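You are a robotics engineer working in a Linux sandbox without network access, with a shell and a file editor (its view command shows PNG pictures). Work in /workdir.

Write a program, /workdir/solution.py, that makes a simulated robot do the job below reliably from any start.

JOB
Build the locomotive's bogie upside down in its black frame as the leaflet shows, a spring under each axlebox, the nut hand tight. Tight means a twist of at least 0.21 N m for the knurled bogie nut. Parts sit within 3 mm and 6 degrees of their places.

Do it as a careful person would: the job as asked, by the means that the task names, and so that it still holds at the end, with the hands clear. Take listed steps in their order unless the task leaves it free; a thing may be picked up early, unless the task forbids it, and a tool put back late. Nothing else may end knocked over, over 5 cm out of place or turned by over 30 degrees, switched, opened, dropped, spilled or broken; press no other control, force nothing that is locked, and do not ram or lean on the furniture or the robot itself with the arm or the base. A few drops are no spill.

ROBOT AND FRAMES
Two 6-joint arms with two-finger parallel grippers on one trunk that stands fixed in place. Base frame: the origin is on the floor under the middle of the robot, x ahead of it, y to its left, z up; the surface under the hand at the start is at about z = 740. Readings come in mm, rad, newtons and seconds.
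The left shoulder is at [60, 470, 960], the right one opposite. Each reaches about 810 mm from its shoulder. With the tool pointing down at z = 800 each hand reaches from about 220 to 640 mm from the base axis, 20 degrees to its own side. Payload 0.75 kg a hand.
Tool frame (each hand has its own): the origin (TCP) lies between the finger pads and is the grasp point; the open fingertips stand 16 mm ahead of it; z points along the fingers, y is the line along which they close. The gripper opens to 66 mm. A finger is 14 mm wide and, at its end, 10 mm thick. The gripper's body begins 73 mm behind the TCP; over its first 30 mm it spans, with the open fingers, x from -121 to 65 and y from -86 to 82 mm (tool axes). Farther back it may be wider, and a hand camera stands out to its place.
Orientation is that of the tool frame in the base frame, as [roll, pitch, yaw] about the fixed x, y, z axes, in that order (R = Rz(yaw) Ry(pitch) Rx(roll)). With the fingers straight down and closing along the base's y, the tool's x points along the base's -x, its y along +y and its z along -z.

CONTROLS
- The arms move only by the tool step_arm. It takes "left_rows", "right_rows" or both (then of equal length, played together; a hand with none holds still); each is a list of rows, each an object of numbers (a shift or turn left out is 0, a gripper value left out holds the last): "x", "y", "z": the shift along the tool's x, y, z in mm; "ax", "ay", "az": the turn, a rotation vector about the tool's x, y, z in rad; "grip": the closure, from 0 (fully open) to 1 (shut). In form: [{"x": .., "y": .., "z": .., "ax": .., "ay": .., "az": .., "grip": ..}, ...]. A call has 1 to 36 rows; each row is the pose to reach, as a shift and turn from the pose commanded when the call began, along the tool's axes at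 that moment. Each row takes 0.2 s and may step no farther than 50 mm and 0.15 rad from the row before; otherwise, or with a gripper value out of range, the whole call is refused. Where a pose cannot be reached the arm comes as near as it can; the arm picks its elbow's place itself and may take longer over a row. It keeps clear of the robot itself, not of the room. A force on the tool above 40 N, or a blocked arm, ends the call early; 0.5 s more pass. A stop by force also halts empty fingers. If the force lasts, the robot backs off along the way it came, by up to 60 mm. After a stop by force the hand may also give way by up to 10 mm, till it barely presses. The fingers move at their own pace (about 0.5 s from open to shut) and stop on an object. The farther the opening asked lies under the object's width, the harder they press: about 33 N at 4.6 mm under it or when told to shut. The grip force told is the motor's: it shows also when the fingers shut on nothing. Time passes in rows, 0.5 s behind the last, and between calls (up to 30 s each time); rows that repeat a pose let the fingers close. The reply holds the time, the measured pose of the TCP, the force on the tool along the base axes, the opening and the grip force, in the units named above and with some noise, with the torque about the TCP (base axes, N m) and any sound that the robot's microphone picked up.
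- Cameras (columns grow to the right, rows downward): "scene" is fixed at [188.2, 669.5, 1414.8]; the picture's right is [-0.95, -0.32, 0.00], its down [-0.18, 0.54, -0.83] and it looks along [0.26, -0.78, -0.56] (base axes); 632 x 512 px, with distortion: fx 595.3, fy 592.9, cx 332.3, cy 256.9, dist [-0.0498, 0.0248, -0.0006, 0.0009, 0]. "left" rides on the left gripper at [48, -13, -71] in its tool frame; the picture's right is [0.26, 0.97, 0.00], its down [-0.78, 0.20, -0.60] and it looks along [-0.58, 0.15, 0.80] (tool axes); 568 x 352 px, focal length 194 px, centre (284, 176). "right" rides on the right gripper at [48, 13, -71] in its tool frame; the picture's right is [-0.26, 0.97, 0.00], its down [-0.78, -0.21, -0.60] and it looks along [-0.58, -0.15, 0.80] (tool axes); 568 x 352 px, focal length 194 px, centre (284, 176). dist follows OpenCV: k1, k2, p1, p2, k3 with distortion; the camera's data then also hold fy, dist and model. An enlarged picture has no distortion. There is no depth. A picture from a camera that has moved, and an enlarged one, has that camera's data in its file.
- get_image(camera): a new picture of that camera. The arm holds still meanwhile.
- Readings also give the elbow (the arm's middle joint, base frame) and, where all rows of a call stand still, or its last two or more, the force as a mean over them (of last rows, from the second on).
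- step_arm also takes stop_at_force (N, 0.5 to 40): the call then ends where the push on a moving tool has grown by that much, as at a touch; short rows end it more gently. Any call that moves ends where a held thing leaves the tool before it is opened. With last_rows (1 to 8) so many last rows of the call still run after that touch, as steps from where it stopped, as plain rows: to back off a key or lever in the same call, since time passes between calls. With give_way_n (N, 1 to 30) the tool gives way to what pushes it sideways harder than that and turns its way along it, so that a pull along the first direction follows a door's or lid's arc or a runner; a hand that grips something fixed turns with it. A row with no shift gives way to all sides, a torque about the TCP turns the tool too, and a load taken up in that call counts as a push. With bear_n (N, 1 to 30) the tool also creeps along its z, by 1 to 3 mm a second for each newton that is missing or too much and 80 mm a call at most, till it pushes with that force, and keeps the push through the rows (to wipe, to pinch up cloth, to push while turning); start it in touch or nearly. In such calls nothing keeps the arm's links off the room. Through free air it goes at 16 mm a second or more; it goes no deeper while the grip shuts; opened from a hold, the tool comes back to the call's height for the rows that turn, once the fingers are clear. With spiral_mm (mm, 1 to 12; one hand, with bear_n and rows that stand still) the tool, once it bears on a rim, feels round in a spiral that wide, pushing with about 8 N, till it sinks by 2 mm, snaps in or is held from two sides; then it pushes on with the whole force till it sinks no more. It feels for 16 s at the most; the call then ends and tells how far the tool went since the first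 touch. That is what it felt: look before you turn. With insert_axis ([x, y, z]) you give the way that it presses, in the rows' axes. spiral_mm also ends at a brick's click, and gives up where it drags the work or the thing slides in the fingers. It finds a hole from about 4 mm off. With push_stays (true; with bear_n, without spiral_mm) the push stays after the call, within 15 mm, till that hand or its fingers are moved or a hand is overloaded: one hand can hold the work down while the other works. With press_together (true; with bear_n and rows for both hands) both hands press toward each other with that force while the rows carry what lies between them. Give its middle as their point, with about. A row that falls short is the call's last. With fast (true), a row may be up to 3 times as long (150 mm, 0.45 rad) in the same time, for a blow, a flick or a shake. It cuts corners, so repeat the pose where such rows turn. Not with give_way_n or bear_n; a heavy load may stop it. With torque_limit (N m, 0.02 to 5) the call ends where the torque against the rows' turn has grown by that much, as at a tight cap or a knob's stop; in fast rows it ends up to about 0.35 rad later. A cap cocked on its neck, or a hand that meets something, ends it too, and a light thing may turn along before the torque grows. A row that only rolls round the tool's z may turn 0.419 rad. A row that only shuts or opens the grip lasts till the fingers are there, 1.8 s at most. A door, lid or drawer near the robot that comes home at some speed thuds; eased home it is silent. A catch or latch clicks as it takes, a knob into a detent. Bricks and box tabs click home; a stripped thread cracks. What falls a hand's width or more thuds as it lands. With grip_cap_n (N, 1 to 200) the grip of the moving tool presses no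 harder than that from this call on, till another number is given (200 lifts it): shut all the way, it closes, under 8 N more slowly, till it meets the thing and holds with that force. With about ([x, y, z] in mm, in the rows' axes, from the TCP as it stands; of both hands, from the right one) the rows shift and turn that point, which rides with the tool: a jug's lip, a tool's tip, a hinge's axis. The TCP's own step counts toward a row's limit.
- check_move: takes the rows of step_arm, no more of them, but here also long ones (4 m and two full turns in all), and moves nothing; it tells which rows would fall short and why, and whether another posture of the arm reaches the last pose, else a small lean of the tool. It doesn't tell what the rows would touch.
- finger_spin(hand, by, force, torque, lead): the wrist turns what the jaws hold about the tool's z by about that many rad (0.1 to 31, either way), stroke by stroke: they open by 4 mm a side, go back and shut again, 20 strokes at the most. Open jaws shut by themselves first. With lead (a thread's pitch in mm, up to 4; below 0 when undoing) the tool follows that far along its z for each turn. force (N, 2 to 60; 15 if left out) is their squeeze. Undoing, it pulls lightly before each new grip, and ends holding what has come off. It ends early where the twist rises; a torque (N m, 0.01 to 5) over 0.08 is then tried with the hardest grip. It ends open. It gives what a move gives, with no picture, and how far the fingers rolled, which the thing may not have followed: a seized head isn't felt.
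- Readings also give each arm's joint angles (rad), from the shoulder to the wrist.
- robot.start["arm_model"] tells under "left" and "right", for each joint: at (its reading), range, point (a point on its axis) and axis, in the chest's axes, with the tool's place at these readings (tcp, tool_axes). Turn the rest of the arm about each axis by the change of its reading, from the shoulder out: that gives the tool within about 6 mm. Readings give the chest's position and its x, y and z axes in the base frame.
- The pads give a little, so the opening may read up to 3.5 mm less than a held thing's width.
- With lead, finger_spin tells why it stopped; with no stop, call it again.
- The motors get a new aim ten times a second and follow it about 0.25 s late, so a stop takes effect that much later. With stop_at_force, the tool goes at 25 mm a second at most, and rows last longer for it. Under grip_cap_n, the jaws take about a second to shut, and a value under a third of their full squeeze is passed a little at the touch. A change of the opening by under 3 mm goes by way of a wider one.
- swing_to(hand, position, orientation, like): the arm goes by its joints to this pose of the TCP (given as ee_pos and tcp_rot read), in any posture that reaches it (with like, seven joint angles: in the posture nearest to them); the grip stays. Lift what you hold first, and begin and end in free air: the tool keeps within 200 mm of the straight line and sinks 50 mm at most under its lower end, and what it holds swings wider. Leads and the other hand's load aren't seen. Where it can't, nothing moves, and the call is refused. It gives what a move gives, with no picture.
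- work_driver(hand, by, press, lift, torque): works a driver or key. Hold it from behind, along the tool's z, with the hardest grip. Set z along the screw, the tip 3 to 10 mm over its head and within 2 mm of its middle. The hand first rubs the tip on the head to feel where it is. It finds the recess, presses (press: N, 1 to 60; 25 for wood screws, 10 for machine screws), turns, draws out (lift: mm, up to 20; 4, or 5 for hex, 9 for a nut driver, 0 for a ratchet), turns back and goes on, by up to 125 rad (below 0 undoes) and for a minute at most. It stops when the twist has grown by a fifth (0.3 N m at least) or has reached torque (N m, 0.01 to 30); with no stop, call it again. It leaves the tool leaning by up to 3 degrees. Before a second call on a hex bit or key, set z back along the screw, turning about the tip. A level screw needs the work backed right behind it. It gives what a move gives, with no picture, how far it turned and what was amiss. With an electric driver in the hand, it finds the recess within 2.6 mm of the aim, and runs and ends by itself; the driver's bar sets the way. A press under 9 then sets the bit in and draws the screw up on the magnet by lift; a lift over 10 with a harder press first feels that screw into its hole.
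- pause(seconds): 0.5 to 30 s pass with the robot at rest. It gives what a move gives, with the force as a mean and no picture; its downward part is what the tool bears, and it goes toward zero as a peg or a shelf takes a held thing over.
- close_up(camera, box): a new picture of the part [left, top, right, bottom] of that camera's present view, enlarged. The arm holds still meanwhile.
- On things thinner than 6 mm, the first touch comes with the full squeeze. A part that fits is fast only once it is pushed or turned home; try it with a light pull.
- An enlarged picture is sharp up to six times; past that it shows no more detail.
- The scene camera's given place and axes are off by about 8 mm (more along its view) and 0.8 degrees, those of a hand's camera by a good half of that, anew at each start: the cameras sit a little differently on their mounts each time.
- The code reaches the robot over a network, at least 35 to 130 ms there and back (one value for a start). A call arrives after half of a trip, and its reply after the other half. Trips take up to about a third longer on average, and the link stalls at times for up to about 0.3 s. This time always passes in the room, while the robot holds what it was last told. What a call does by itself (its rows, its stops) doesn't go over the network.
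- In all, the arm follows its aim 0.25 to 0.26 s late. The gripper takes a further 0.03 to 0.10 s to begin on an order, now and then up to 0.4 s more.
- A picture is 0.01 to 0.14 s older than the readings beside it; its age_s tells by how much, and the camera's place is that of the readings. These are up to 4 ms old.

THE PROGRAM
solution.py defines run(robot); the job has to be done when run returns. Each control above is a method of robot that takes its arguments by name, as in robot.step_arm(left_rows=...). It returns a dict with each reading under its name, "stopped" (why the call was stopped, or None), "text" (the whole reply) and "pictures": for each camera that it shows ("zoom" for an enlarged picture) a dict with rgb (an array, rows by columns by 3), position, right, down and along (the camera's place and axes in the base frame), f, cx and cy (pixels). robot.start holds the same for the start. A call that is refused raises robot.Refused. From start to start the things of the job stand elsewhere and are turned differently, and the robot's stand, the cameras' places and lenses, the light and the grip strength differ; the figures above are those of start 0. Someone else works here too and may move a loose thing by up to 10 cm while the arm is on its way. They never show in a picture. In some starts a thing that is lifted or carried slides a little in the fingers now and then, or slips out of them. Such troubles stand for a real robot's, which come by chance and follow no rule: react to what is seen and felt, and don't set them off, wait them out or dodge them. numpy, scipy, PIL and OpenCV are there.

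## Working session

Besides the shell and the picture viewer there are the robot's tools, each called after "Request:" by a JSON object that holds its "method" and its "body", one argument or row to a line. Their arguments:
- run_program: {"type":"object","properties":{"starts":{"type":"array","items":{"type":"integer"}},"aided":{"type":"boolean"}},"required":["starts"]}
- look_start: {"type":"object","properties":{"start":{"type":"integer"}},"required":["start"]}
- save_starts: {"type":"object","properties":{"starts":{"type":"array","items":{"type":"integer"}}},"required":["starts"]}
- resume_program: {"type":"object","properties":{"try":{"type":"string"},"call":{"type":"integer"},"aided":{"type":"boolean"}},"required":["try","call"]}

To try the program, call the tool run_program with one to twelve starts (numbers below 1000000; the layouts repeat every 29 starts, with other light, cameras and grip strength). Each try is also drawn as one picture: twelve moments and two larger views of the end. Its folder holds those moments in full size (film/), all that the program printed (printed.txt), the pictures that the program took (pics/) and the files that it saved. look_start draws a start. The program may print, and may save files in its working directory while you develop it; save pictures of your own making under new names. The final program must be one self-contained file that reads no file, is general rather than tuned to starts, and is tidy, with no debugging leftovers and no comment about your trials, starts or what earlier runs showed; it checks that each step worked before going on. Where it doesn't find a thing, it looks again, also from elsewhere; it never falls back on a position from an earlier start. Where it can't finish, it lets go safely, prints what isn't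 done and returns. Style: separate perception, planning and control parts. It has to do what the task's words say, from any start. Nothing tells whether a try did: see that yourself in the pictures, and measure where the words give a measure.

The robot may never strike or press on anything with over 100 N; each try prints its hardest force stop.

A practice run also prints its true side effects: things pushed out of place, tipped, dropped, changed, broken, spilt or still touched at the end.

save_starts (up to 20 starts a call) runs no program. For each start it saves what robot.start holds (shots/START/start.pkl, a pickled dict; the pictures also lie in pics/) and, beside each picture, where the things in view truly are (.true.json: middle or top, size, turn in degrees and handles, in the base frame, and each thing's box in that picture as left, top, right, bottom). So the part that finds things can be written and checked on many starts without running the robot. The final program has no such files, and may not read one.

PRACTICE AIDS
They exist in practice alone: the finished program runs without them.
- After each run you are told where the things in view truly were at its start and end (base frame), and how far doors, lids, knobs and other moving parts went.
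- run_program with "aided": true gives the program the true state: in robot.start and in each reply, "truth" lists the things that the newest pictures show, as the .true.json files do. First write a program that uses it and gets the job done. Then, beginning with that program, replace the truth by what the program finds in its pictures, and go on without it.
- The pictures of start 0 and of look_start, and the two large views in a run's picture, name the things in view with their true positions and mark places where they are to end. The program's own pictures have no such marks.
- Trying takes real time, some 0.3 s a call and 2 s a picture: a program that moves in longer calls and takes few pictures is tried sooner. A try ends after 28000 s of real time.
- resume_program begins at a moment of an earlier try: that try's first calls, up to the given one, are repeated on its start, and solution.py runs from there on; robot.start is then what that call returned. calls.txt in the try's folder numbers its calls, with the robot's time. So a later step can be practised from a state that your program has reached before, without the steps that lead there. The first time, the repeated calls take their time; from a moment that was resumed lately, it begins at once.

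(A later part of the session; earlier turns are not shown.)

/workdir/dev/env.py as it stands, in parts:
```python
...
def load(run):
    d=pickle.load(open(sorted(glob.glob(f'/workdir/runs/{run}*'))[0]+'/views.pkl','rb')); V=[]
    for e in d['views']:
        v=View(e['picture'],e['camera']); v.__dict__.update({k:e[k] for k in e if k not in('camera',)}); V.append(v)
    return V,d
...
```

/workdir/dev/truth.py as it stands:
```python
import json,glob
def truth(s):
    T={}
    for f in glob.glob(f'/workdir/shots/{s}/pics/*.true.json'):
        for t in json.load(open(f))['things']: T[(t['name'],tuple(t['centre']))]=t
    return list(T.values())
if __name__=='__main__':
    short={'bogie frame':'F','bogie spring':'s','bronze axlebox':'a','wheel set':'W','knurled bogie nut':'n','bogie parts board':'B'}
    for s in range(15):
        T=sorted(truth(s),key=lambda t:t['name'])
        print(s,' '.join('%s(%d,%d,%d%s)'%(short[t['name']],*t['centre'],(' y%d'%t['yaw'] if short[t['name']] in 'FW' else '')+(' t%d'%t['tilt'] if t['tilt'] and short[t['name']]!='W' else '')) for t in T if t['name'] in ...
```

```bash
cd /workdir; cat src/e_kin.py src/g_arm.py src/h_eyes.py dev/build.py dev/devlib.py dev/env.py dev/e_survey.py
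```

```text
# ======================================================================================
# Planning: the arm's kinematics
# ======================================================================================

UPPER_ARM, FOREARM, HAND = vec(60.0, 0.0, 300.0), 300.0, 199.7
JOINT_LOW = vec(-2.9, -1.55, 0.50, -2.4, 0.28, -2.9)
JOINT_HIGH = vec(2.9, 1.19, 2.75, 2.4, 2.12, 2.9)


def pointing(yaw=0.0, lean=0.0, bearing=0.0):
    """Tool axes with the fingers down, turned by yaw, their tips swung out by lean toward bearing."""
    return turn(lean * vec(math.sin(bearing), -math.cos(bearing), 0)) @ rot_z(yaw) @ np.diag([-1.0, 1.0, -1.0])


class Chain:
    """The six joints of one arm, from the shoulder out."""

    def __init__(self, shoulder):
        self.shoulder = np.asarray(shoulder, float)

    def tool(self, q):
        upper = rot_z(q[0]) @ rot_y(q[1])
        fore = upper @ rot_y(q[2])
        hand = fore @ rot_z(q[3]) @ rot_y(q[4]) @ rot_z(q[5])
        return pose(self.shoulder + upper @ UPPER_ARM + FOREARM * fore[:, 2] + HAND * hand[:, 2], hand)

    def joints(self, tools):
        """The elbow-up joint angles for one tool pose or a stack of them."""
        x, y, z = np.moveaxis(tools[..., :3, 3] - HAND * tools[..., :3, 2] - self.shoulder, -1, 0)
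        upper, crank = norm(UPPER_ARM), math.atan2(UPPER_ARM[0], UPPER_ARM[2])
        bend = np.arccos(np.clip((x * x + y * y + z * z - upper ** 2 - FOREARM ** 2) / (2 * upper * FOREARM), -1, 1))
        waist = np.arctan2(y, x)
        rise = np.arctan2(np.hypot(x, y), z) - np.arctan2(FOREARM * np.sin(bend), upper + FOREARM * np.cos(bend))
        cw, sw, cp, sp = np.cos(waist), np.sin(waist), np.cos(rise + bend), np.sin(rise + bend)
        fore = np.stack([np.stack(axis, -1) for axis in ((cw * cp, sw * cp, -sp), (-sw, cw, 0 * sw),
                                                         (cw * sp, sw * sp, cp))], -2)
        m = fore @ tools[..., :3, :3]
        return np.stack([waist, rise - crank, bend + crank, np.arctan2(m[..., 1, 2], m[..., 0, 2]),
                         np.arccos(np.clip(m[..., 2, 2], -1, 1)), np.arctan2(m[..., 2, 1], -m[..., 2, 0])], -1)

    def slack(self, tools):
        """How far the joints stay from their limits (below zero: out of reach)."""
        q = self.joints(tools)
        return np.minimum(q - JOINT_LOW, JOINT_HIGH - q).min(-1)

    def bearing(self, point):
        return math.atan2(point[1] - self.shoulder[1], point[0] - self.shoulder[0])

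    def within_reach(self, tool):
        """The pose drawn in toward the shoulder as far as the elbow needs."""
        inward = -rot_z(self.bearing(tool[:3, 3]))[:, 0]
        for _ in range(60):
            if self.joints(tool)[2] > JOINT_LOW[2]:
                break
            tool = shifted(tool, 2 * inward)
        return tool

    def sweep(self, a, b):
        """Tool poses from a to b with all joints turning evenly, never sagging under the line."""
        qa, qb = self.joints(a), self.joints(b)
        count = 1 + int(max(norm(b[:3, 3] - a[:3, 3]) / 12, np.abs(qb - qa).max() / 0.06))
        tools = []
        for share in np.arange(1, count + 1) / count:
            tool = self.tool(qa + share * (qb - qa))
            level = shifted(tool, EZ * (a[2, 3] + share * (b[2, 3] - a[2, 3]) - tool[2, 3]))
            tools.append(level if self.slack(level) > -0.05 else tool)
        return tools


def line(a, b, step=6.0):
    """Poses along the straight way from a to b."""
    way = difference(b, a)
    count = 1 + int(max(norm(way[:3]) / step, norm(way[3:]) / 0.05))
    return [nudged(a, way * k / count) for k in range(1, count + 1)]

# ======================================================================================
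# Control: one arm, its gripper and its camera
# ======================================================================================

OPENING = 66.0
ROW_TIME, MOST_ROWS = 0.2, 36
CLEAR_PIXEL = (284, 75)
BRISK, STEADY, GENTLE = 170.0, 70.0, 25.0
PLAY = vec(2.2, 13.0, 5.5, 2.5, 3.0, 3.3) / 1000
LEAST_TURN = vec(1.0, 1.5, 3.0, 5.0, 1.5, 6.0) / 1000


class Trouble(Exception):
    """A step did not go as planned."""


def camera_pose(picture):
    axes = np.array([picture["right"], picture["down"], picture["along"]]).T
    return pose(picture["position"], Rotation.from_matrix(axes).as_matrix())


class Arm:
    """Moves one tool through true poses, making up for the joints' offsets and friction."""

    def __init__(self, robot, side):
        self.robot, self.side = robot, side
        start = robot.start
        self.chain = Chain(vec(*start["chest position"]) + start["arm_model"][side]["point"][1])
        self.offsets, self.trim = np.zeros(6), np.zeros(6)
        self.take(start)
        self.aim = self.chain.tool(self.read)
        self.nominal_mount = inverse(self.aim) @ camera_pose(start["pictures"][side])
        self.mount = self.nominal_mount
        self.sag, self.heading = vec(0, -0.005, 0, 0, 0, 0), np.zeros(6)
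        self.picture_size = vec(*start["pictures"][side]["rgb"].shape[1::-1])
        self.lens = {key: start["pictures"][side][key] for key in ("f", "cx", "cy")}
        self.load = None

    def take(self, reply):
        axes = Rotation.from_euler("xyz", reply[self.side + "_tcp_rot"]).as_matrix()
        self.read = self.chain.joints(pose(reply[self.side + "_ee_pos"], axes))
        self.gap = reply[self.side + "_finger_gap"]
        self.reply = reply

    @property
    def tool(self):
        return self.chain.tool(self.read + self.trim + self.offsets)

    # ---- moving ----

    def play_rows(self, aims, grip=None, **options):
        """Send the aims, in as many calls as it takes."""
        for first in range(0, len(aims), MOST_ROWS):
            batch, back, rows = aims[first:first + MOST_ROWS], inverse(self.aim), []
            for aim in batch:
                step = back @ aim
                rows.append(dict(zip(("x", "y", "z", "ax", "ay", "az"), map(float, np.r_[step[:3, 3], turn_of(step)]))))
                if grip is not None:
                    rows[-1]["grip"] = float(grip)
            self.take(self.robot.step_arm(**{self.side + "_rows": rows}, **options))
            self.aim = batch[-1]
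            log("rows", self.side, len(rows), self.reply["stopped"], self.tool[:3, 3], self.gap)  # DEV
            short = [key for key in self.reply if "out of reach" in key]
            if self.reply["stopped"] or short:
                self.lose_aim()
                raise Trouble(self.reply["stopped"] or short[0])

    def lose_aim(self):
        self.aim = self.chain.tool(self.read)

    def drive(self, way, trust):
        """Take the joints through the angles, each aim leading by the joint's sag and play.

        A joint that has next to no way to go keeps its aim. Trust is the weight that the lag
        seen at the end gets in the estimate of the sag.
        """
        aim, last, moved, aims = self.chain.joints(self.aim), self.read.copy(), np.zeros(6, bool), []
        for index, q in enumerate(way):
            ahead = way[min(index + 2, len(way) - 1)] - last
            going = np.abs(ahead) > LEAST_TURN
            self.heading[going], last[going] = np.sign(ahead)[going], q[going]
            moved |= going
            aim = np.where(moved, q + self.sag + self.heading * PLAY, aim)
            aims.append(self.chain.tool(aim))
        self.play_rows(aims)
        self.sag += trust * moved * (aim - self.read - self.heading * PLAY - self.sag)

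    def follow(self, tools, speed=STEADY, trust=0.8):
        """Go through the poses, easing in and out."""
        path = np.vstack([self.read, self.chain.joints(np.array(tools)) - self.trim - self.offsets])
        here = [self.chain.tool(q) for q in path]
        steps = [difference(b, a) for a, b in zip(here, here[1:])]
        clock = np.cumsum([0] + [max(norm(s[:3]) / speed, norm(s[3:]) / min(0.55, speed / 200), 1e-6) for s in steps])
        count = math.ceil(clock[-1] / ROW_TIME)
        moments = np.arange(1, count + 1) / count * clock[-1]
        moments = np.r_[moments[0] / 8, moments[:-1], moments[-1] - moments[0] / 4, moments[-1]]
        self.drive(np.array([np.interp(moments, clock, column) for column in path.T]).T, trust)

    def creep(self, shift, trust=0.45):
        """Shift the tool by a few millimetres with three joints only, so that the others stay stuck."""
        here, used = self.chain.tool(self.read)[:3, 3], [0, 1, 4]
        rates = np.array([self.chain.tool(self.read + 1e-4 * np.eye(6)[j])[:3, 3] - here for j in used]).T / 1e-4
        step = np.zeros(6)
        step[used] = np.linalg.solve(rates.T @ rates + 100 * np.eye(3), rates.T @ shift)
        count = max(2, math.ceil(norm(shift) / GENTLE / ROW_TIME))
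        self.drive([self.read + step * k / count for k in range(1, count + 1)], trust)

    def open_to(self, gap):
        self.play_rows([self.aim] * 2, grip=np.clip(1 - gap / OPENING, 0, 1))

    # ---- looking ----

    def camera_at(self, tool):
        return tool @ self.mount

    def facing(self, target, axes, distance, pixel=CLEAR_PIXEL):
        """The tool pose with these axes whose camera has the target at that pixel and distance."""
        ray = unit(vec(pixel[0] - self.lens["cx"], pixel[1] - self.lens["cy"], self.lens["f"]))
        return pose(target - axes @ apply(self.mount, distance * ray), axes)

    def look(self, around=None, magnification=6.0):
        """A picture; if points are given, enlarged to hold them, by magnification at the most."""
        if around is None:
            picture = self.robot.get_image(camera=self.side)["pictures"][self.side]
        else:
            local = apply(inverse(self.camera_at(self.tool)), np.atleast_2d(around))
            pixels = vec(self.lens["cx"], self.lens["cy"]) + self.lens["f"] * local[:, :2] / np.maximum(local[:, 2:], 20)
            pixels = np.clip(pixels, 0, self.picture_size)
            half = self.picture_size / 2 * np.clip((np.ptp(pixels, axis=0) / self.picture_size).max(), 1 / magnification, 1)
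            middle = np.clip((pixels.min(0) + pixels.max(0)) / 2, half, self.picture_size - half)
            box = [float(v) for v in np.r_[middle - half, middle + half]]
            picture = self.robot.close_up(camera=self.side, box=box)["pictures"]["zoom"]
        shown = self.chain.joints(camera_pose(picture) @ inverse(self.nominal_mount))
        self.trim = shown - self.read
        view = View(picture, None)
        view.joints, view.gap, view.side = shown, self.gap, self.side
        self.orient(view)
        keep_view(view, picture)  # DEV
        return view

    def orient(self, view):
        """Give the view its camera's pose and the fingers that screen it, by the present calibration."""
        view.tool = self.chain.tool(view.joints + self.offsets)
        view.camera = self.camera_at(view.tool)
        view.screens = [(fingers(round(view.gap)), view.tool, 0.8)]

# ======================================================================================
# Control: getting to know the hands and the table
# ======================================================================================

def varied(arm, tools, count):
    """So many of the poses, as unlike in their joints as can be, in an order that is quick to visit."""
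    joints = arm.chain.joints(np.array(tools)) * vec(2, 3, 2, 2, 2, 0.8)
    chosen = [int(np.argmin(np.linalg.norm(joints - np.median(joints, 0), axis=1)))]
    while len(chosen) < min(count, len(tools)):
        chosen.append(int(np.linalg.norm(joints[:, None] - joints[chosen], axis=2).min(1).argmax()))
    return [tools[index] for index in sorted(chosen, key=lambda index: joints[index, 5])]


class Bench:
    """The two arms and what they know of the table."""

    def __init__(self, robot):
        self.robot = robot
        self.left, self.right = Arm(robot, "left"), Arm(robot, "right")
        self.calibration = Calibration([self.left, self.right])
        self.board = None

    def soar(self, arm, goal):
        """Go to a pose high above everything on the table."""
        arm.follow(arm.chain.sweep(arm.tool, goal), BRISK)

    def park(self, arm):
        self.soar(arm, pose((320, arm.chain.shoulder[1], 1020), pointing()))

    def find_board(self, arm):
        side = np.sign(arm.chain.shoulder[1])
        for x, y, z, yaw, lean in ((330, 70, 1040, 0, 15), (330, 180, 1080, -35, 25), (380, 20, 1000, -20, 0)):
            self.soar(arm, pose((x, side * y, z), pointing(side * rad(yaw), rad(lean), side * rad(yaw))))
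            view = arm.look()
            guess = spot_board(view)
            fit = fit_board(view, guess.pose, rough=True)
            log("board", arm.side, guess.score, fit.score, fit.count, fit.pose[:3, 3])  # DEV
            if guess.score > 0.3 and fit.score > 0.5 and fit.count > 170:
                return view, fit
        raise Trouble("the parts board was not found")

    def calibrate(self, arm):
        """Look at the board from many postures, and at the fingertips."""
        calibration = self.calibration
        view, fit = self.find_board(arm)
        calibration.add(arm, view, fit, "board")
        calibration.solve()
        centre = flat_pose(*calibration.things["board"])[:3, 3]
        tools = [arm.facing(centre, pointing(rad(yaw), rad(lean), arm.chain.bearing(centre) + rad(aside)), distance)
                 for yaw in range(0, 360, 30) for lean in (0, 15, 30, 42) for aside in (-35, 0, 35)
                 for distance in (270, 340)]
        tools = [tool for tool in tools if arm.chain.slack(tool) > 0.03 and tool[2, 3] > TABLE + 165
                 and 290 < tool[0, 3] < centre[0] + 40 and abs(arm.chain.joints(tool)[5]) < 2.3]
        seen_fingers = False
        for index, tool in enumerate(varied(arm, tools, 8)):
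            self.soar(arm, tool)
            view = arm.look()
            fit = fit_board(view, flat_pose(*calibration.things["board"]), rough=True)
            log("  view", fit.score, fit.count, view.joints)  # DEV
            if fit.score > 0.5 and fit.count > 120:
                calibration.add(arm, view, fit, "board")
            if index > 1 and not seen_fingers:
                views = [arm.look(apply(arm.tool, (PAD_X, side * 36, 12)), 4) for side in (1, -1)]
                fit = fit_fingers(views)
                log("  fingers", fit.score)  # DEV
                seen_fingers = fit.score > 0.8
                if seen_fingers:
                    calibration.add(arm, views[0], fit)
            misfits = calibration.solve()
        log(misfits, calibration.values * np.r_[[57.3] * 6, 1, 1, 1, [57.3] * 3], calibration.things)  # DEV
        self.board = flat_pose(*calibration.things["board"])
"""python3 dev/build.py [final | EXPERIMENT.py]"""
import glob,sys,re
arg=sys.argv[1] if len(sys.argv)>1 else None
text=''.join(open(f).read()+'\n' for f in sorted(glob.glob('/workdir/src/*.py')))
if arg=='final':
    text=''.join(l for l in text.splitlines(True) if not l.rstrip().endswith('# DEV'))
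    text=re.sub(r'\n{4,}','\n\n\n',text).rstrip()+'\n'
else:
    text+=open('/workdir/dev/devlib.py').read()
    if arg: text+='\n'+open(arg).read()
compile(text,'solution.py','exec')
open('/workdir/solution.py','w').write(text); print(len(text.splitlines()),'lines')

import pickle
np.set_printoptions(precision=2, suppress=True, linewidth=200)
VIEWS, TAG = [], [""]
def log(*a):
    with open("log.txt", "a") as f: print(*a, file=f)
def keep_view(view, picture):
    VIEWS.append(dict(picture=picture, camera=view.camera, joints=view.joints, gap=view.gap, side=view.side, tag=TAG[0]))
def dump(name="views.pkl", **extra):
    pickle.dump(dict(views=VIEWS, **extra), open(name, "wb"))
import glob as _g
for _f in sorted(_g.glob('/workdir/src/*.py')): exec(compile(open(_f).read(),_f,'exec'))
for _f in ('devlib','dv','plot','truth'): exec(open('/workdir/dev/%s.py'%_f).read().split("if __name__")[0])
def log(*a): print(*a)
def load(run):
    d=pickle.load(open(sorted(glob.glob(f'/workdir/runs/{run}*'))[0]+'/views.pkl','rb')); V=[]
    for e in d['views']:
        v=View(e['picture'],e['camera']); v.__dict__.update({k:e[k] for k in e if k not in('camera',)}); V.append(v)
    return V,d
def bright(rgb,g=0.7): return np.clip(255*(rgb/255.)**g,0,255).astype(np.uint8)
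class FakeRobot:
    def __init__(s,n): s.start=pickle.load(open(f'/workdir/shots/{n}/start.pkl','rb'))
def arms_of(n):
    r=FakeRobot(n); return {s:Arm(r,s) for s in ('left','right')}
def greyed(v):
    g=np.stack(np.meshgrid(np.arange(0,568,4),np.arange(0,352,4)),-1).reshape(-1,2)
    seen=v.sees(v.eye+300*v.rays(g),-5); im=bright(v.rgb).copy()
    for u,w in g[~seen]: im[w,u]=(255,0,0)
    return im
def calibrated8():
    V,d=load('008'); A=arms_of(0); vals,th=pickle.load(open('/workdir/dev/cal8.pkl','rb'))
    for a,v in zip(A.values(),vals): a.offsets,a.mount=v[:6].copy(),nudged(a.nominal_mount,v[6:])
    for v in V: A[v.side].orient(v)
    return V,flat_pose(*th['board'])
def ortho(v,P,x0,x1,y0,y1,z,res):
    X,Y=np.meshgrid(np.arange(x0,x1,res),np.arange(y1,y0,-res)); pts=apply(P,np.dstack([X,Y,X*0+z]))
    im=cv2.remap(bright(v.rgb),*v.project(pts).astype(np.float32).transpose(2,0,1),cv2.INTER_CUBIC)
    for x in np.arange(math.ceil(x0/20)*20,x1,20): u=int((x-x0)/res); cv2.line(im,(u,0),(u,6),(255,0,0)); cv2.putText(im,'%d'%x,(u-10,28),0,0.35,(255,0,0))
    for y in np.arange(math.ceil(y0/20)*20,y1,20): u=int((y1-y)/res); cv2.line(im,(0,u),(6,u),(255,0,0)); cv2.putText(im,'%d'%y,(8,u+4),0,0.35,(255,0,0))
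    return im
def survey(n):
    """calibrated views of run 017, truth moved into the calibrated frame"""
    V,d=load('017_start%d'%n); A=arms_of(n)
    for a,v in zip(A.values(),d['cal']): a.offsets,a.mount=v[:6].copy(),nudged(a.nominal_mount,v[6:])
    for v in V: A[v.side].orient(v)
    B=flat_pose(*d['things']['board']); T=d['truth']; c=[t for t in T if t['name']=='bogie parts board'][0]['centre']
    M=B@inverse(flat_pose(c[0],c[1],0))
    for t in T+[v.tag for v in V if isinstance(v.tag,dict)]: t['p']=apply(M,t['centre'])
    return V,B,T,A
SURVEYS=(1,3,4,6,7,10,12,13)
KIND={'bogie frame':FRAME,'bogie spring':SPRING,'bronze axlebox':AXLEBOX,'wheel set':WHEEL_SET,'keep plate':KEEP_PLATE,'thick washer':WASHER,'knurled bogie nut':NUT}
def viewpoint(arm, target, distance, floor):
    side=np.sign(arm.chain.shoulder[1]); out=arm.chain.bearing(target)
    tools=np.array([arm.facing(target, pointing(side*rad(yaw), rad(lean), out+rad(aside)), distance)
        for yaw in (15,0,-15,-30) for lean in range(-10,50,5) for aside in (-30,0,30)])
    ok=(arm.chain.slack(tools)>0.03)&(tools[:,2,3]>floor)
    eyes=(tools@arm.mount)[:,:3,3]; slant=np.arccos((eyes[:,2]-target[2])/distance)
    cost=slant+0.25*np.abs((tools@arm.mount)[:,0,0])+10*~ok
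    return tools[cost.argmin()]
def run(robot):
    b=Bench(robot); L,R=b.left,b.right; T={}
    gi=robot.get_image
    def get_image(**k):
        r=gi(**k)
        for t in r.get('truth',[]): T[(t['name'],tuple(t['centre']))]=t
        return r
    robot.get_image=get_image
    def tiles(arm,cells):
        for x,y in cells:
            c=apply(b.board,(x,y,5)); b.soar(arm,viewpoint(arm,c,300,TABLE+165))
            TAG[0]='wide'; arm.look(); TAG[0]='tile'; arm.look(c+corners((-110,-135,0),(110,135,0)))
            for t in list(T.values()):
                p=vec(*t['centre'])
                if t['name'] in('bogie spring','bronze axlebox','knurled bogie nut','thick washer') and abs(p[0]-c[0])<=100 and abs(p[1]-c[1])<=125:
                    TAG[0]=t; arm.look(p)
    try:
        b.park(R); TAG[0]='cal'; b.calibrate(L); tiles(L,[(100,190),(-100,190)]); b.park(L); TAG[0]='cal'; b.calibrate(R)
        tiles(R,[(-100,-60),(100,-60),(100,-310),(-100,-310)])
    finally: dump(truth=list(T.values()),cal=b.calibration.values,things=b.calibration.things)
```

```bash
cd /workdir; ls /tmp/*.py; cat /tmp/t5.py /tmp/t6.py; python3 dev/truth.py; ls runs; df -h /workdir | tail -1
```

```text
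/tmp/e.py
/tmp/f.py
/tmp/t.py
/tmp/t1.py
/tmp/t2.py
/tmp/t3.py
/tmp/t4.py
/tmp/t5.py
/tmp/t6.py
/tmp/t7.py
/tmp/t8.py
/tmp/t9.py
exec(open('/workdir/dev/env.py').read())
import sys
res=[]
for n in map(int,sys.argv[1:]):
    V,B,T,A=survey(n); G=Ground(B,[v for v in V if v.f<200 and v.tag=='cal']); t0=time.time(); parts=[]
    for v in [v for v in V if v.f<200][::-1]:
        for kind in LARGE:
            if sum(p.kind is kind for p in parts)<kind.count:
                for f in find_large(kind,v,G,silhouettes(v,own_fingers(v)+[p.body for p in parts],4)):
                    if all(norm(p.middle-f.pose[:3,3])>40 for p in parts): parts.append(Part(kind,f))
    print(n,'%.1fs'%(time.time()-t0),[(p.kind.name[0],round(p.score,2),int(min([(norm(t['p']-p.middle-(39*EZ if p.kind is FRAME else 0))) for t in T if KIND.get(t['name']) is p.kind]+[999]))) for p in parts])
    t0=time.time(); k=0; bodies=[p.body for p in parts]+[(FIXTURES,B),(RIM,B)]; found=set()
    for iv,v in enumerate(V):
        if v.tag=='tile':
            ex=silhouettes(v,bodies+own_fingers(v),2*v.scale_at(v.on_level(v.size/2,TABLE)))
            for kind in SMALL:
                for spot in spots_of(kind,v,G,ex):
                    tt=min(T,key=lambda t:norm(t['p']-spot)); k+=1
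                    if norm(tt['p']-spot)<22 and KIND.get(tt['name']) is kind: found.add(id(tt)); continue
                    f=recognise(kind,v,spot,G,bodies); res.append((kind.name,False,f,v.cut(spot,30,0.1),n,0))
        if isinstance(v.tag,dict) and v.sees(v.tag['p'][None],10)[0]:
            kind=KIND[v.tag['name']]; f=recognise(kind,v,v.tag['p']+np.random.default_rng(iv).uniform(-1,1,3)*[4,4,0],G,bodies)
            res.append((kind.name,True,f,v.cut(v.tag['p'],1.6*kind.shape.radius,0.1),n,(norm(f.pose[:3,3]-v.tag['p']),v.tag['tilt'],np.degrees(angle_between(f.pose[:3,2],EZ)))))
    print('  ',k,'spots %.1fs'%(time.time()-t0),'missed',[(t['name'],t['centre']) for t in T if KIND.get(t['name']) in SMALL and id(t) not in found])
for r in res: r[3].screens=[]
pickle.dump(res,open('/tmp/res%s.pkl'%sys.argv[1],'wb'))
exec(open('/workdir/dev/env.py').read())
R=pickle.load(open('/tmp/res1.pkl','rb'))+pickle.load(open('/tmp/res7.pkl','rb')); ims=[]; lab=[]
for k in SMALL:
    g=sorted([r for r in R if r[0]==k.name and r[1]],key=lambda r:r[2].score); b=sorted([r for r in R if r[0]==k.name and not r[1]],key=lambda r:-r[2].score)
    print(k.name,'good',' '.join('%.2f:%.0f%s'%(r[2].score,r[5][0],'' if abs(min(r[5][2],180-r[5][2])-r[5][1])<6 else '(t%d/%d)'%r[5][1:]) for r in g)); print('   bad',len(b),' '.join('%.2f'%r[2].score for r in b[:12]))
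    for r in g[:{SPRING:6,AXLEBOX:1}.get(k,1)]+b[:{SPRING:5,AXLEBOX:4}.get(k,0)]:
        ims.append(cv2.resize(draw(r[3],[(k.shape,r[2].pose)],1),(170,170),interpolation=cv2.INTER_AREA)); lab.append('%s%d %.2f %.2f'%('T' if r[1] else 'F',r[4],*getattr(r[2],'parts',(0,0))))
tile(ims,9,labels=lab)
0 F(499,-334,779 y-14) B(437,44,766) s(357,21,757) s(283,34,746 t90) s(385,112,757) s(283,67,746 t90) a(377,73,761) a(509,-159,751) a(587,23,751) a(413,204,761) n(322,-259,749) W(515,220,783 y138) W(495,64,791 y-90)
1 F(538,-312,779 y-115) B(487,45,766) s(619,85,757 t6) s(346,20,747) s(525,-142,747) s(579,-166,747) a(397,54,761) a(450,248,749 t90) a(333,136,751) a(395,99,761) n(347,-176,749) W(545,170,791 y-90) W(545,65,791 y-90)
2 F(512,-227,779 y10) B(487,45,766) s(343,-9,747) s(341,114,747) s(345,199,746 t90) s(323,-105,747) a(400,175,761) a(642,153,751) a(427,104,761) a(317,238,751) n(479,-128,759) W(545,169,791 y-90) W(545,64,791 y-90)
3 F(393,-369,779 y-94) B(437,-5,766) s(261,-135,747) s(279,-59,747) s(511,-232,747) a(407,32,761) a(475,-166,761) a(568,-198,756 t21) a(290,179,751) n(378,-166,759) W(495,119,791 y-90) W(495,14,791 y-90)
4 F(405,-324,779 y-48) B(437,45,766) s(524,31,757) s(477,-148,746 t90) s(594,134,747) a(392,154,761) a(580,215,758 t29) a(293,90,757 t29) a(414,-143,758 t35) n(334,-171,749) W(476,268,779 y94) W(435,113,789 y-90)
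5 F(458,-433,779 y80) B(437,-55,766) s(376,39,757) s(278,-268,747) s(368,105,757) s(394,-209,757) a(321,106,761) a(315,45,761) a(519,-252,751) a(399,-12,761) n(312,-334,749) W(547,140,779 y73) W(495,-36,791 y-90)
6 F(366,-264,779 y10) B(437,45,766) s(287,65,747) s(341,51,757) s(553,-188,747) s(382,24,757) a(294,143,758 t28) a(412,-165,749 t90) a(396,251,751) a(341,-173,751) n(278,21,749) W(536,194,783 y-172) W(495,64,791 y-90)
7 F(491,-363,779 y-163) B(487,45,766) s(592,164,757) s(583,235,747) s(358,-157,747) s(442,255,747) a(405,247,751) a(341,-56,757 t24) a(354,216,761 t6) a(605,60,761) n(316,74,749) W(501,145,789 y-1) W(468,-219,779 y43)
8 F(515,-371,779 y162) B(487,45,766) s(373,241,746 t90) s(337,274,747) s(597,-130,757) s(501,-147,747) a(380,153,761) a(541,256,751) a(329,-45,751) a(325,63,751) n(580,-267,749) W(545,170,791 y-90) W(545,65,791 y-90)
9 F(573,-409,779 y-179) B(537,-5,766) s(504,120,757) s(391,-97,747) s(378,-197,747) s(493,-229,747) a(375,82,749 t90) a(555,81,761) a(475,-284,751) a(381,-155,751) n(476,28,759) W(631,209,779 y-100) W(595,15,791 y-90)
10 F(523,-347,779 y-12) B(487,45,766) s(514,219,757) s(379,62,757) s(326,95,747) s(413,-165,747) a(467,-126,761) a(447,199,761) a(477,-175,751) a(349,-168,751) n(342,-104,752 t49) W(598,220,783 y90) W(545,64,791 y-90)
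11 F(499,-284,779 y-64) B(487,45,766) s(451,18,757) s(334,264,747) s(344,-110,746 t90) s(374,40,757) a(429,121,761) a(320,-148,751) a(331,11,751) a(494,240,756 t20) n(356,-233,749) W(545,169,791 y-90) W(545,64,791 y-90)
12 F(425,-239,779 y25) B(437,45,766) s(268,105,747) s(380,71,757) s(362,-126,757) s(579,-110,746 t90) a(451,201,761) a(588,16,751) a(405,-128,761) a(318,138,761) n(491,-152,754 t90) W(641,319,779 y-118) W(495,64,791 y-90)
13 F(560,-377,779 y38) B(587,45,766) s(439,254,747) s(529,-117,757) s(518,90,757) s(684,-247,747) a(546,127,761) a(473,47,761) a(443,133,757 t26) a(486,-162,751) n(441,-115,750 t11) W(661,237,783 y67) W(645,65,791 y-90)
14 F(417,-207,779 y8) B(487,45,766) s(344,137,746 t90) s(389,112,757) s(562,232,747) a(389,210,761) a(569,-189,751) a(334,-25,751) a(336,236,751) n(327,66,749) W(545,169,791 y-90) W(545,64,791 y-90)
002_start0
003_start0
004_start0
005_start0
006_start0
006_start1
007_start0
008_start0
009_start0
010_start0
011_start0
012_start0
013_start1
014_start0
015_start0
016_start0
017_start1
017_start10
017_start12
017_start13
017_start3
017_start4
017_start6
017_start7
/dev/vda        252G  2.3G   79G   3% /
```

View /workdir/start0/pics/000_scene.png

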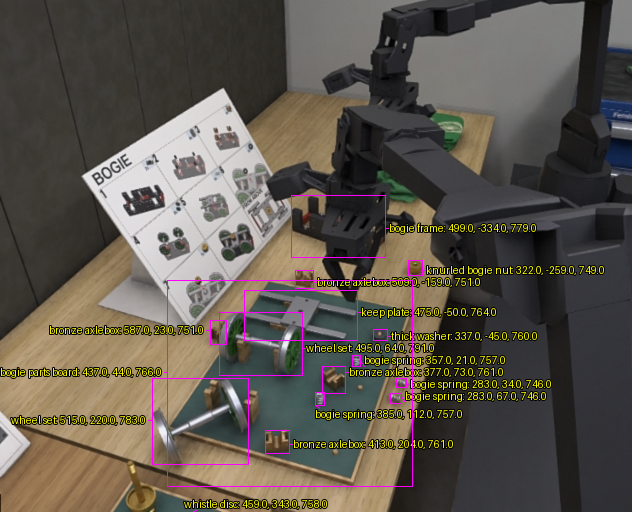

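```bash
cd /workdir; cat dev/dv.py dev/plot.py dev/truth.py dev/sheet.py; cat runs/017_start1/calls.txt | head -20; cat runs/017_start1/printed.txt | head; cat shots/0/pics/000_scene.true.json | head -c 2500
```

```text
import pickle, sys, glob, os
from scipy.spatial import cKDTree
np.set_printoptions(precision=2, suppress=True, linewidth=200)
def cam_of(p): return pose(p['position'], Rotation.from_matrix(np.array([p['right'],p['down'],p['along']]).T).as_matrix())
def tool_of(l,h): return pose(l[h+'_ee_pos'], Rotation.from_euler('xyz',l[h+'_tcp_rot']).as_matrix())
def draw(view, items, scale=1, gain=1.0):
    im=cv2.resize(np.clip(255*(view.rgb/255.)**gain,0,255).astype(np.uint8),None,fx=scale,fy=scale,interpolation=cv2.INTER_CUBIC)
    for shape,place in items:
        _,px,n=view.edges_of(shape,place)
        for u,v in (px+0.5)*scale-0.5: cv2.circle(im,(int(round(u*8)),int(round(v*8))),6,(0,255,0),-1,cv2.LINE_AA,3)
    return im
def tile(ims,cols=3,out='/tmp/a.png',labels=None):
    h=max(i.shape[0] for i in ims); w=max(i.shape[1] for i in ims)
    W=np.zeros((h*((len(ims)+cols-1)//cols),w*min(cols,len(ims)),3),np.uint8)
    for k,i in enumerate(ims):
        i=np.ascontiguousarray(i)
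        if i.ndim==2: i=np.dstack([i]*3)
        if labels: cv2.putText(i,str(labels[k]),(3,14),0,0.45,(255,255,0),1)
        W[(k//cols)*h:(k//cols)*h+i.shape[0],(k%cols)*w:(k%cols)*w+i.shape[1]]=i
    cv2.imwrite(out,W[:,:,::-1])
def groups(run):
    L=pickle.load(open(glob.glob(f'/workdir/runs/{run}*')[0]+'/log.pkl','rb')); G=[]
    for i,(t,r,l,c) in enumerate(L):
        for k,p in r['pictures'].items():
            if G and G[-1]['l'] is not None and np.allclose(G[-1]['pics'][0]['position'],p['position'],atol=0.35) and G[-1]['l']['time_s']==l['time_s']: G[-1]['pics'].append(p)
            else: G.append(dict(tag=t,l=l,pics=[p],i=i,hand=k,cmd=c))
    return G
def fit_dims(make, P, free, obs, iters=6, prior=None, reach=(6,4,3,3,3,2,2,2), verbose=True, damp=1.0):
    """obs: list of [views, pose]; refines poses in place and returns dims"""
    P=dict(P); prior=spread(20,0.2) if prior is None else prior
    for it in range(iters):
        S=make(**P); SS=[make(**{**P,k:P[k]+0.05}) for k in free]
        n=len(free); H=np.zeros((n+6*len(obs),)*2); g=np.zeros(len(H)); sc=[]
        for j,o in enumerate(obs):
            f=fit_edges(S,o[1],o[0],prior,reaches=(reach[it],)*2); o[1]=f.pose; sc.append(f.score)
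            for v in o[0]:
                pts,px,nr=v.edges_of(S,o[1])
                if len(pts)<5: continue
                off,w=v.nearest_edges(px,nr,reach[it]); rate=v.pixel_rates(pts,nr)
                back=inverse(o[1]); loc=apply(back,pts); eye=apply(back,v.eye)
                p0,t0=S.outline(eye); t=t0[cKDTree(p0).query(loc)[1]]
                J=np.zeros((len(pts),len(H)))
                feat=lambda p,t: np.c_[p,3*t*t,3*t*np.roll(t,1,1)]
                for k,S2 in enumerate(SS):
                    p2,t2=S2.outline(eye); idx=cKDTree(feat(p2,t2)).query(feat(loc,t))[1]; d=p2[idx]-loc
                    d-=t*(d*t).sum(1,keepdims=True); d[np.linalg.norm(d,axis=1)>0.15]=0
                    J[:,k]=(rate*(d@o[1][:3,:3].T)).sum(1)/0.05
                J[:,n+6*j:n+6*j+6]=np.c_[rate,np.cross(pts-o[1][:3,3],rate)]
                w=w/(1+(off/(0.5*reach[it]))**2)**2
                H+=(J*w[:,None]).T@J; g+=(J*w[:,None]).T@off
            H[n+6*j:n+6*j+6,n+6*j:n+6*j+6]+=prior
        H[:n,:n]+=np.eye(n)*damp
        d=np.linalg.solve(H,g)
        for k,key in enumerate(free): P[key]+=d[k]
        for j,o in enumerate(obs): o[1]=nudged(o[1],d[n+6*j:n+6*j+6])
    sd=np.sqrt(np.diag(np.linalg.inv(H)))
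    if verbose: print('scores',np.array(sc)); print(', '.join('%s=%.2f(%.2f)'%(k,P[k],sd[i]) for i,k in enumerate(free)))
    return P
import numpy as np, cv2
def plot(series,w=560,h=300,title='',lines=True):
    """series: list of (x,y,colour)"""
    im=np.full((h,w,3),255,np.uint8)
    X=np.concatenate([np.asarray(s[0],float) for s in series]); Y=np.concatenate([np.asarray(s[1],float) for s in series])
    x0,x1,y0,y1=X.min(),X.max()+1e-9,Y.min(),Y.max()+1e-9
    P=lambda x,y:(int(35+(x-x0)/(x1-x0)*(w-45)),int(h-20-(y-y0)/(y1-y0)*(h-40)))
    def ticks(a,b):
        s=10**np.floor(np.log10((b-a)/3)); s*=5 if (b-a)/s>20 else 2 if (b-a)/s>10 else 1
        return np.arange(np.ceil(a/s)*s,b,s)
    for t in ticks(y0,y1): cv2.line(im,P(x0,t),P(x1,t),(225,225,225)); cv2.putText(im,'%g'%round(t,4),(0,P(x0,t)[1]+4),0,0.35,(0,0,0))
    for t in ticks(x0,x1): cv2.line(im,P(t,y0),P(t,y1),(225,225,225)); cv2.putText(im,'%g'%round(t,4),(P(t,y0)[0]-8,h-4),0,0.35,(0,0,0))
    for x,y,c in series:
        p=[P(a,b) for a,b in zip(x,y)]
        if lines: cv2.polylines(im,[np.array(p)],False,c,1,cv2.LINE_AA)
        for q in p: cv2.circle(im,q,2,c,-1)
    cv2.putText(im,title,(40,12),0,0.45,(0,0,0)); return im
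import json,glob
def truth(s):
    T={}
    for f in glob.glob(f'/workdir/shots/{s}/pics/*.true.json'):
        for t in json.load(open(f))['things']: T[(t['name'],tuple(t['centre']))]=t
    return list(T.values())
if __name__=='__main__':
    short={'bogie frame':'F','bogie spring':'s','bronze axlebox':'a','wheel set':'W','knurled bogie nut':'n','bogie parts board':'B'}
    for s in range(15):
        T=sorted(truth(s),key=lambda t:t['name'])
        print(s,' '.join('%s(%d,%d,%d%s)'%(short[t['name']],*t['centre'],(' y%d'%t['yaw'] if short[t['name']] in 'FW' else '')+(' t%d'%t['tilt'] if t['tilt'] and short[t['name']]!='W' else '')) for t in T if t['name'] in short))
import sys
from PIL import Image, ImageDraw
def sheet(files, out='/tmp/a.png', cols=3, scale=1.0, rot=0):
    ims=[Image.open(f).convert('RGB') for f in files]
    if rot: ims=[i.rotate(rot,expand=True) for i in ims]
    ims=[i.resize((int(i.width*scale),int(i.height*scale)),Image.LANCZOS) for i in ims]
    w=max(i.width for i in ims); h=max(i.height for i in ims)
    W=Image.new('RGB',(w*min(cols,len(ims)),h*((len(ims)+cols-1)//cols)))
    for k,i in enumerate(ims):
        ImageDraw.Draw(i).text((2,2),files[k].split('/')[-1],fill=(255,255,0))
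        W.paste(i,((k%cols)*w,(k//cols)*h))
    W.save(out)
if __name__=='__main__':
    import glob
    run=sys.argv[1]; cols=int(sys.argv[2]); scale=float(sys.argv[3])
    d=glob.glob(f'/workdir/runs/{run}*')[0]
    files=[]
    for a in sys.argv[4:]:
        lo,hi=(a.split('-')+[a])[:2] if '-' in a else (a,a)
        for n in range(int(lo),int(hi)+1): files+=sorted(glob.glob(f'{d}/pics/{n:03d}_*.png'))
    sheet(files,cols=cols,scale=scale)
1 3.0 s step_arm
2 4.6 s step_arm
3 4.8 s get_image
4 9.9 s step_arm
5 10.1 s get_image
6 12.9 s step_arm
7 13.0 s get_image
8 19.3 s step_arm
9 19.4 s get_image
10 19.7 s close_up
11 19.9 s close_up
12 22.5 s step_arm
13 22.6 s get_image
14 26.2 s step_arm
15 26.3 s get_image
16 29.3 s step_arm
17 29.4 s get_image
18 33.4 s step_arm
19 33.4 s get_image
20 37.4 s step_arm
{"time_s": 0.0, "things": [{"name": "bogie frame", "centre": [499.0, -334.0, 779.0], "size": [184.0, 72.0, 78.0], "yaw": -14.0, "tilt": 0, "foot_top_z": [740.0, 818.0], "box": [291, 195, 385, 257]}, {"name": "bogie spring", "centre": [357.0, 21.0, 757.0], "size": [12.0, 12.0, 14.0], "yaw": 173.0, "tilt": 0, "foot_top_z": [750.0, 764.0], "box": [352, 355, 360, 366]}, {"name": "bronze axlebox", "centre": [377.0, 73.0, 761.0], "size": [30.0, 19.0, 22.0], "yaw": -30.0, "tilt": 0, "foot_top_z": [750.0, 772.0], "box": [322, 366, 345, 393]}, {"name": "bogie spring", "centre": [283.0, 34.0, 746.0], "size": [12.0, 12.0, 14.0], "yaw": -90.0, "tilt": 90, "foot_top_z": [738.0, 753.0], "box": [396, 378, 406, 387]}, {"name": "bronze axlebox", "centre": [509.0, -159.0, 751.0], "size": [30.0, 19.0, 22.0], "yaw": 3.0, "tilt": 0, "foot_top_z": [740.0, 762.0], "box": [295, 270, 313, 288]}, {"name": "bogie spring", "centre": [385.0, 112.0, 757.0], "size": [12.0, 12.0, 14.0], "yaw": -91.0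, "tilt": 0, "foot_top_z": [750.0, 764.0], "box": [315, 392, 324, 405]}, {"name": "bronze axlebox", "centre": [587.0, 23.0, 751.0], "size": [30.0, 19.0, 22.0], "yaw": -115.0, "tilt": 0, "foot_top_z": [740.0, 762.0], "box": [210, 320, 226, 344]}, {"name": "bogie spring", "centre": [283.0, 67.0, 746.0], "size": [12.0, 12.0, 14.0], "yaw": -90.0, "tilt": 90, "foot_top_z": [738.0, 753.0], "box": [390, 393, 401, 403]}, {"name": "bronze axlebox", "centre": [413.0, 204.0, 761.0], "size": [30.0, 19.0, 22.0], "yaw": 25.0, "tilt": 0, "foot_top_z": [750.0, 772.0], "box": [265, 430, 289, 453]}, {"name": "wheel set", "centre": [515.0, 220.0, 783.0], "size": [78.0, 106.0, 78.0], "yaw": 138.0, "tilt": 11, "foot_top_z": [733.0, 834.0], "box": [152, 378, 248, 464]}, {"name": "wheel set", "centre": [495.0, 64.0, 791.0], "size": [78.0, 106.0, 78.0], "yaw": -90.0, "tilt": 11, "foot_top_z": [745.0, 837.0], "box": [219, 312, 302, 375]}, {"name": "keep plate", "centre": [475.0, -50.0, 764.0], "size": [176.0, 72.0, 8.0], "yaw": 0.0, "tilt": 0, "foot_top_z": [760.0, 768.0], "box": [244, 290, 357, 340]}, {"name": "thick washer", "centre": [337.0, -45.0, 760.0], "size": [23.0, 23.0, 4.0], "yaw": -90.0, "tilt": 0, "foot_top_z": [758.0, 762.0], "box": [373, 329, 387, 340]}, {"name": "knurled bogie nut", "centre": [322.0, -259.0, 749.0], "size": [28.0, 28.0, 18.0], "yaw": 37.0, "tilt": 0, "foot_top_z": [740.0, 758.0], "box": [408, 260, 422, 275]}, {"name": "bogie parts board", "centre": [437.0, 44.0, 766.0], "size": [360.0,
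```

```bash
cd /workdir; ls runs/017_start1 runs/017_start1/pics | head -30; cat runs/017_start1/pics/001*.json | head -c 600; du -sh runs/017_start1/*; cat runs/017_start1/log.txt | head -30; python3 -c "
import pickle
d=pickle.load(open('shots/0/start.pkl','rb')); print(d.keys()); print(d['arm_model']['right'])"; free -m
```

```text
runs/017_start1:
calls.txt
film
film.png
log.txt
pics
printed.txt
solution.py
views.pkl

runs/017_start1/pics:
000_left.json
000_left.png
000_right.json
000_right.png
000_scene.json
000_scene.png
003_left.json
003_left.png
006_left.json
006_left.png
008_left.json
008_left.png
011_left.json
011_left.png
012_zoom.json
012_zoom.png
013_zoom.json
013_zoom.png
015_left.json
4.0K	runs/017_start1/calls.txt
2.9M	runs/017_start1/film
1.5M	runs/017_start1/film.png
4.0K	runs/017_start1/log.txt
13M	runs/017_start1/pics
0	runs/017_start1/printed.txt
44K	runs/017_start1/solution.py
26M	runs/017_start1/views.pkl
rows right 12 None [ 318.8 -469.4 1020.4] 65.9
rows left 5 None [ 330.    69.7 1038.3] 66.1
board left 0.722786888475952 0.7670447716150002 340 [497.32  40.23 742.81]
rows left 17 None [476.57 106.94 999.32] 66.1
  view 0.8392421919753629 238 [-0.65  0.58  0.95 -0.17  1.4  -2.2 ]
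rows left 9 None [457.07 215.25 939.08] 66.1
  view 0.8704393528816856 282 [-0.32  0.28  1.82 -0.86  0.86 -1.93]
rows left 25 None [311.56  74.58 936.32] 66.1
  view 0.7337012815445011 296 [-1.27  0.28  1.83  0.93  0.85 -1.83]
  fingers 0.9691413648195595
rows left 7 None [388.14 134.14 968.32] 66.1
  view 0.7376405173911665 245 [-0.8   0.11  1.83  0.03  0.66 -0.8 ]
rows left 12 None [433.23  96.61 990.51] 66.1
  view 0.7856325734762117 266 [-0.79  0.44  1.21  0.03  1.22  0.26]
rows left 10 None [454.46 219.6  936.32] 66.1
  view 0.7638964704423203 281 [-0.3   0.25  1.85 -0.88  0.86  1.82]
rows left 14 None [397.8  141.93 971.35] 66.1
  view 0.8792754574155484 278 [-0.77  0.11  1.82  0.03  0.66  1.85]
rows left 14 None [315.99  75.89 939.8 ] 66.1
  view 0.7484763914381829 299 [-1.25  0.26  1.82  0.91  0.86  1.87]
[ 1.7   8.87  1.9   1.71  1.08  1.94  0.9   1.79  1.61 10.28] [[ 0.   -0.59  0.9  -1.54  0.72  0.11  5.39 -2.1  -3.89 -0.03 -0.39 -0.16]
 [ 0.   -0.   -0.   -0.    0.   -0.    0.    0.   -0.    0.   -0.    0.  ]] {'board': array([476.08,  42.33,  -0.01])}
rows left 34 None [570.7  247.25 962.48] 66.1
rows left 7 None [418.95 229.98 963.43] 66.1
rows left 11 None [ 320.97  472.21 1022.37] 66.1
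rows right 15 None [ 325.5  -67.3 1036.9] 65.9
board right 0.5485525562127025 0.8208146212095551 281 [472.15  23.48 719.99]
rows right 30 None [404.65 -56.35 969.76] 65.9
  view 0.7617856296941415 225 [ 0.83  0.32  1.55  0.07  0.79 -2.25]
rows right 5 None [445.39  -5.8  993.91] 65.9
dict_keys(['stopped', 'text', 'time_s', 'left_ee_pos', 'left_tcp_rot', 'left_force', 'left_torque', 'left_finger_gap', 'left_grip_force', 'left_joint angles', 'left_elbow', 'right_ee_pos', 'right_tcp_rot', 'right_force', 'right_torque', 'right_finger_gap', 'right_grip_force', 'right_joint angles', 'right_elbow', 'chest position', 'chest axes', 'pictures', 'arm_model'])
{'at': [0.72466, 0.19199, 0.0, 1.51372, -0.00035, 1.45211, 0.72065], 'range': [[-3.05433, 3.05433], [-1.81514, 1.22173], [0.0, 0.0], [0.03491, 3.10669], [-3.05433, 3.05433], [-1.8326, 2.19911], [-3.05433, 3.05433]], 'point': [[60.0, -470.0, -48.1], [60.0, -470.0, 0.0], [60.0, -470.0, 0.0], [146.6, -393.3, 283.1], [295.0, -261.9, 256.2], [369.2, -196.2, 242.7], [368.0, -197.4, 138.0]], 'axis': [[0.0, 0.0, 1.0], [-0.6629, 0.7487, 0.0], [0.0, 0.0, 0.0], [-0.6629, 0.7487, 0.0], [0.7419, 0.6568, -0.1346], [-0.6629, 0.7487, -0.0004], [-0.0119, -0.0111, -0.9999]], 'slides': [False, False, False, False, False, False, False], 'tcp': [366.9, -198.5, 43.0], 'tool_axes': [[-0.9999, -0.0033, 0.0111], [-0.0034, 0.9999, -0.011], [-0.0111, -0.0111, -0.9999]]}
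               total        used        free      shared  buff/cache   available
Mem:            3987         285        3781          13          89        3701
Swap:              0           0           0cat: 'runs/017_start1/pics/001*.json': No such file or directory
```

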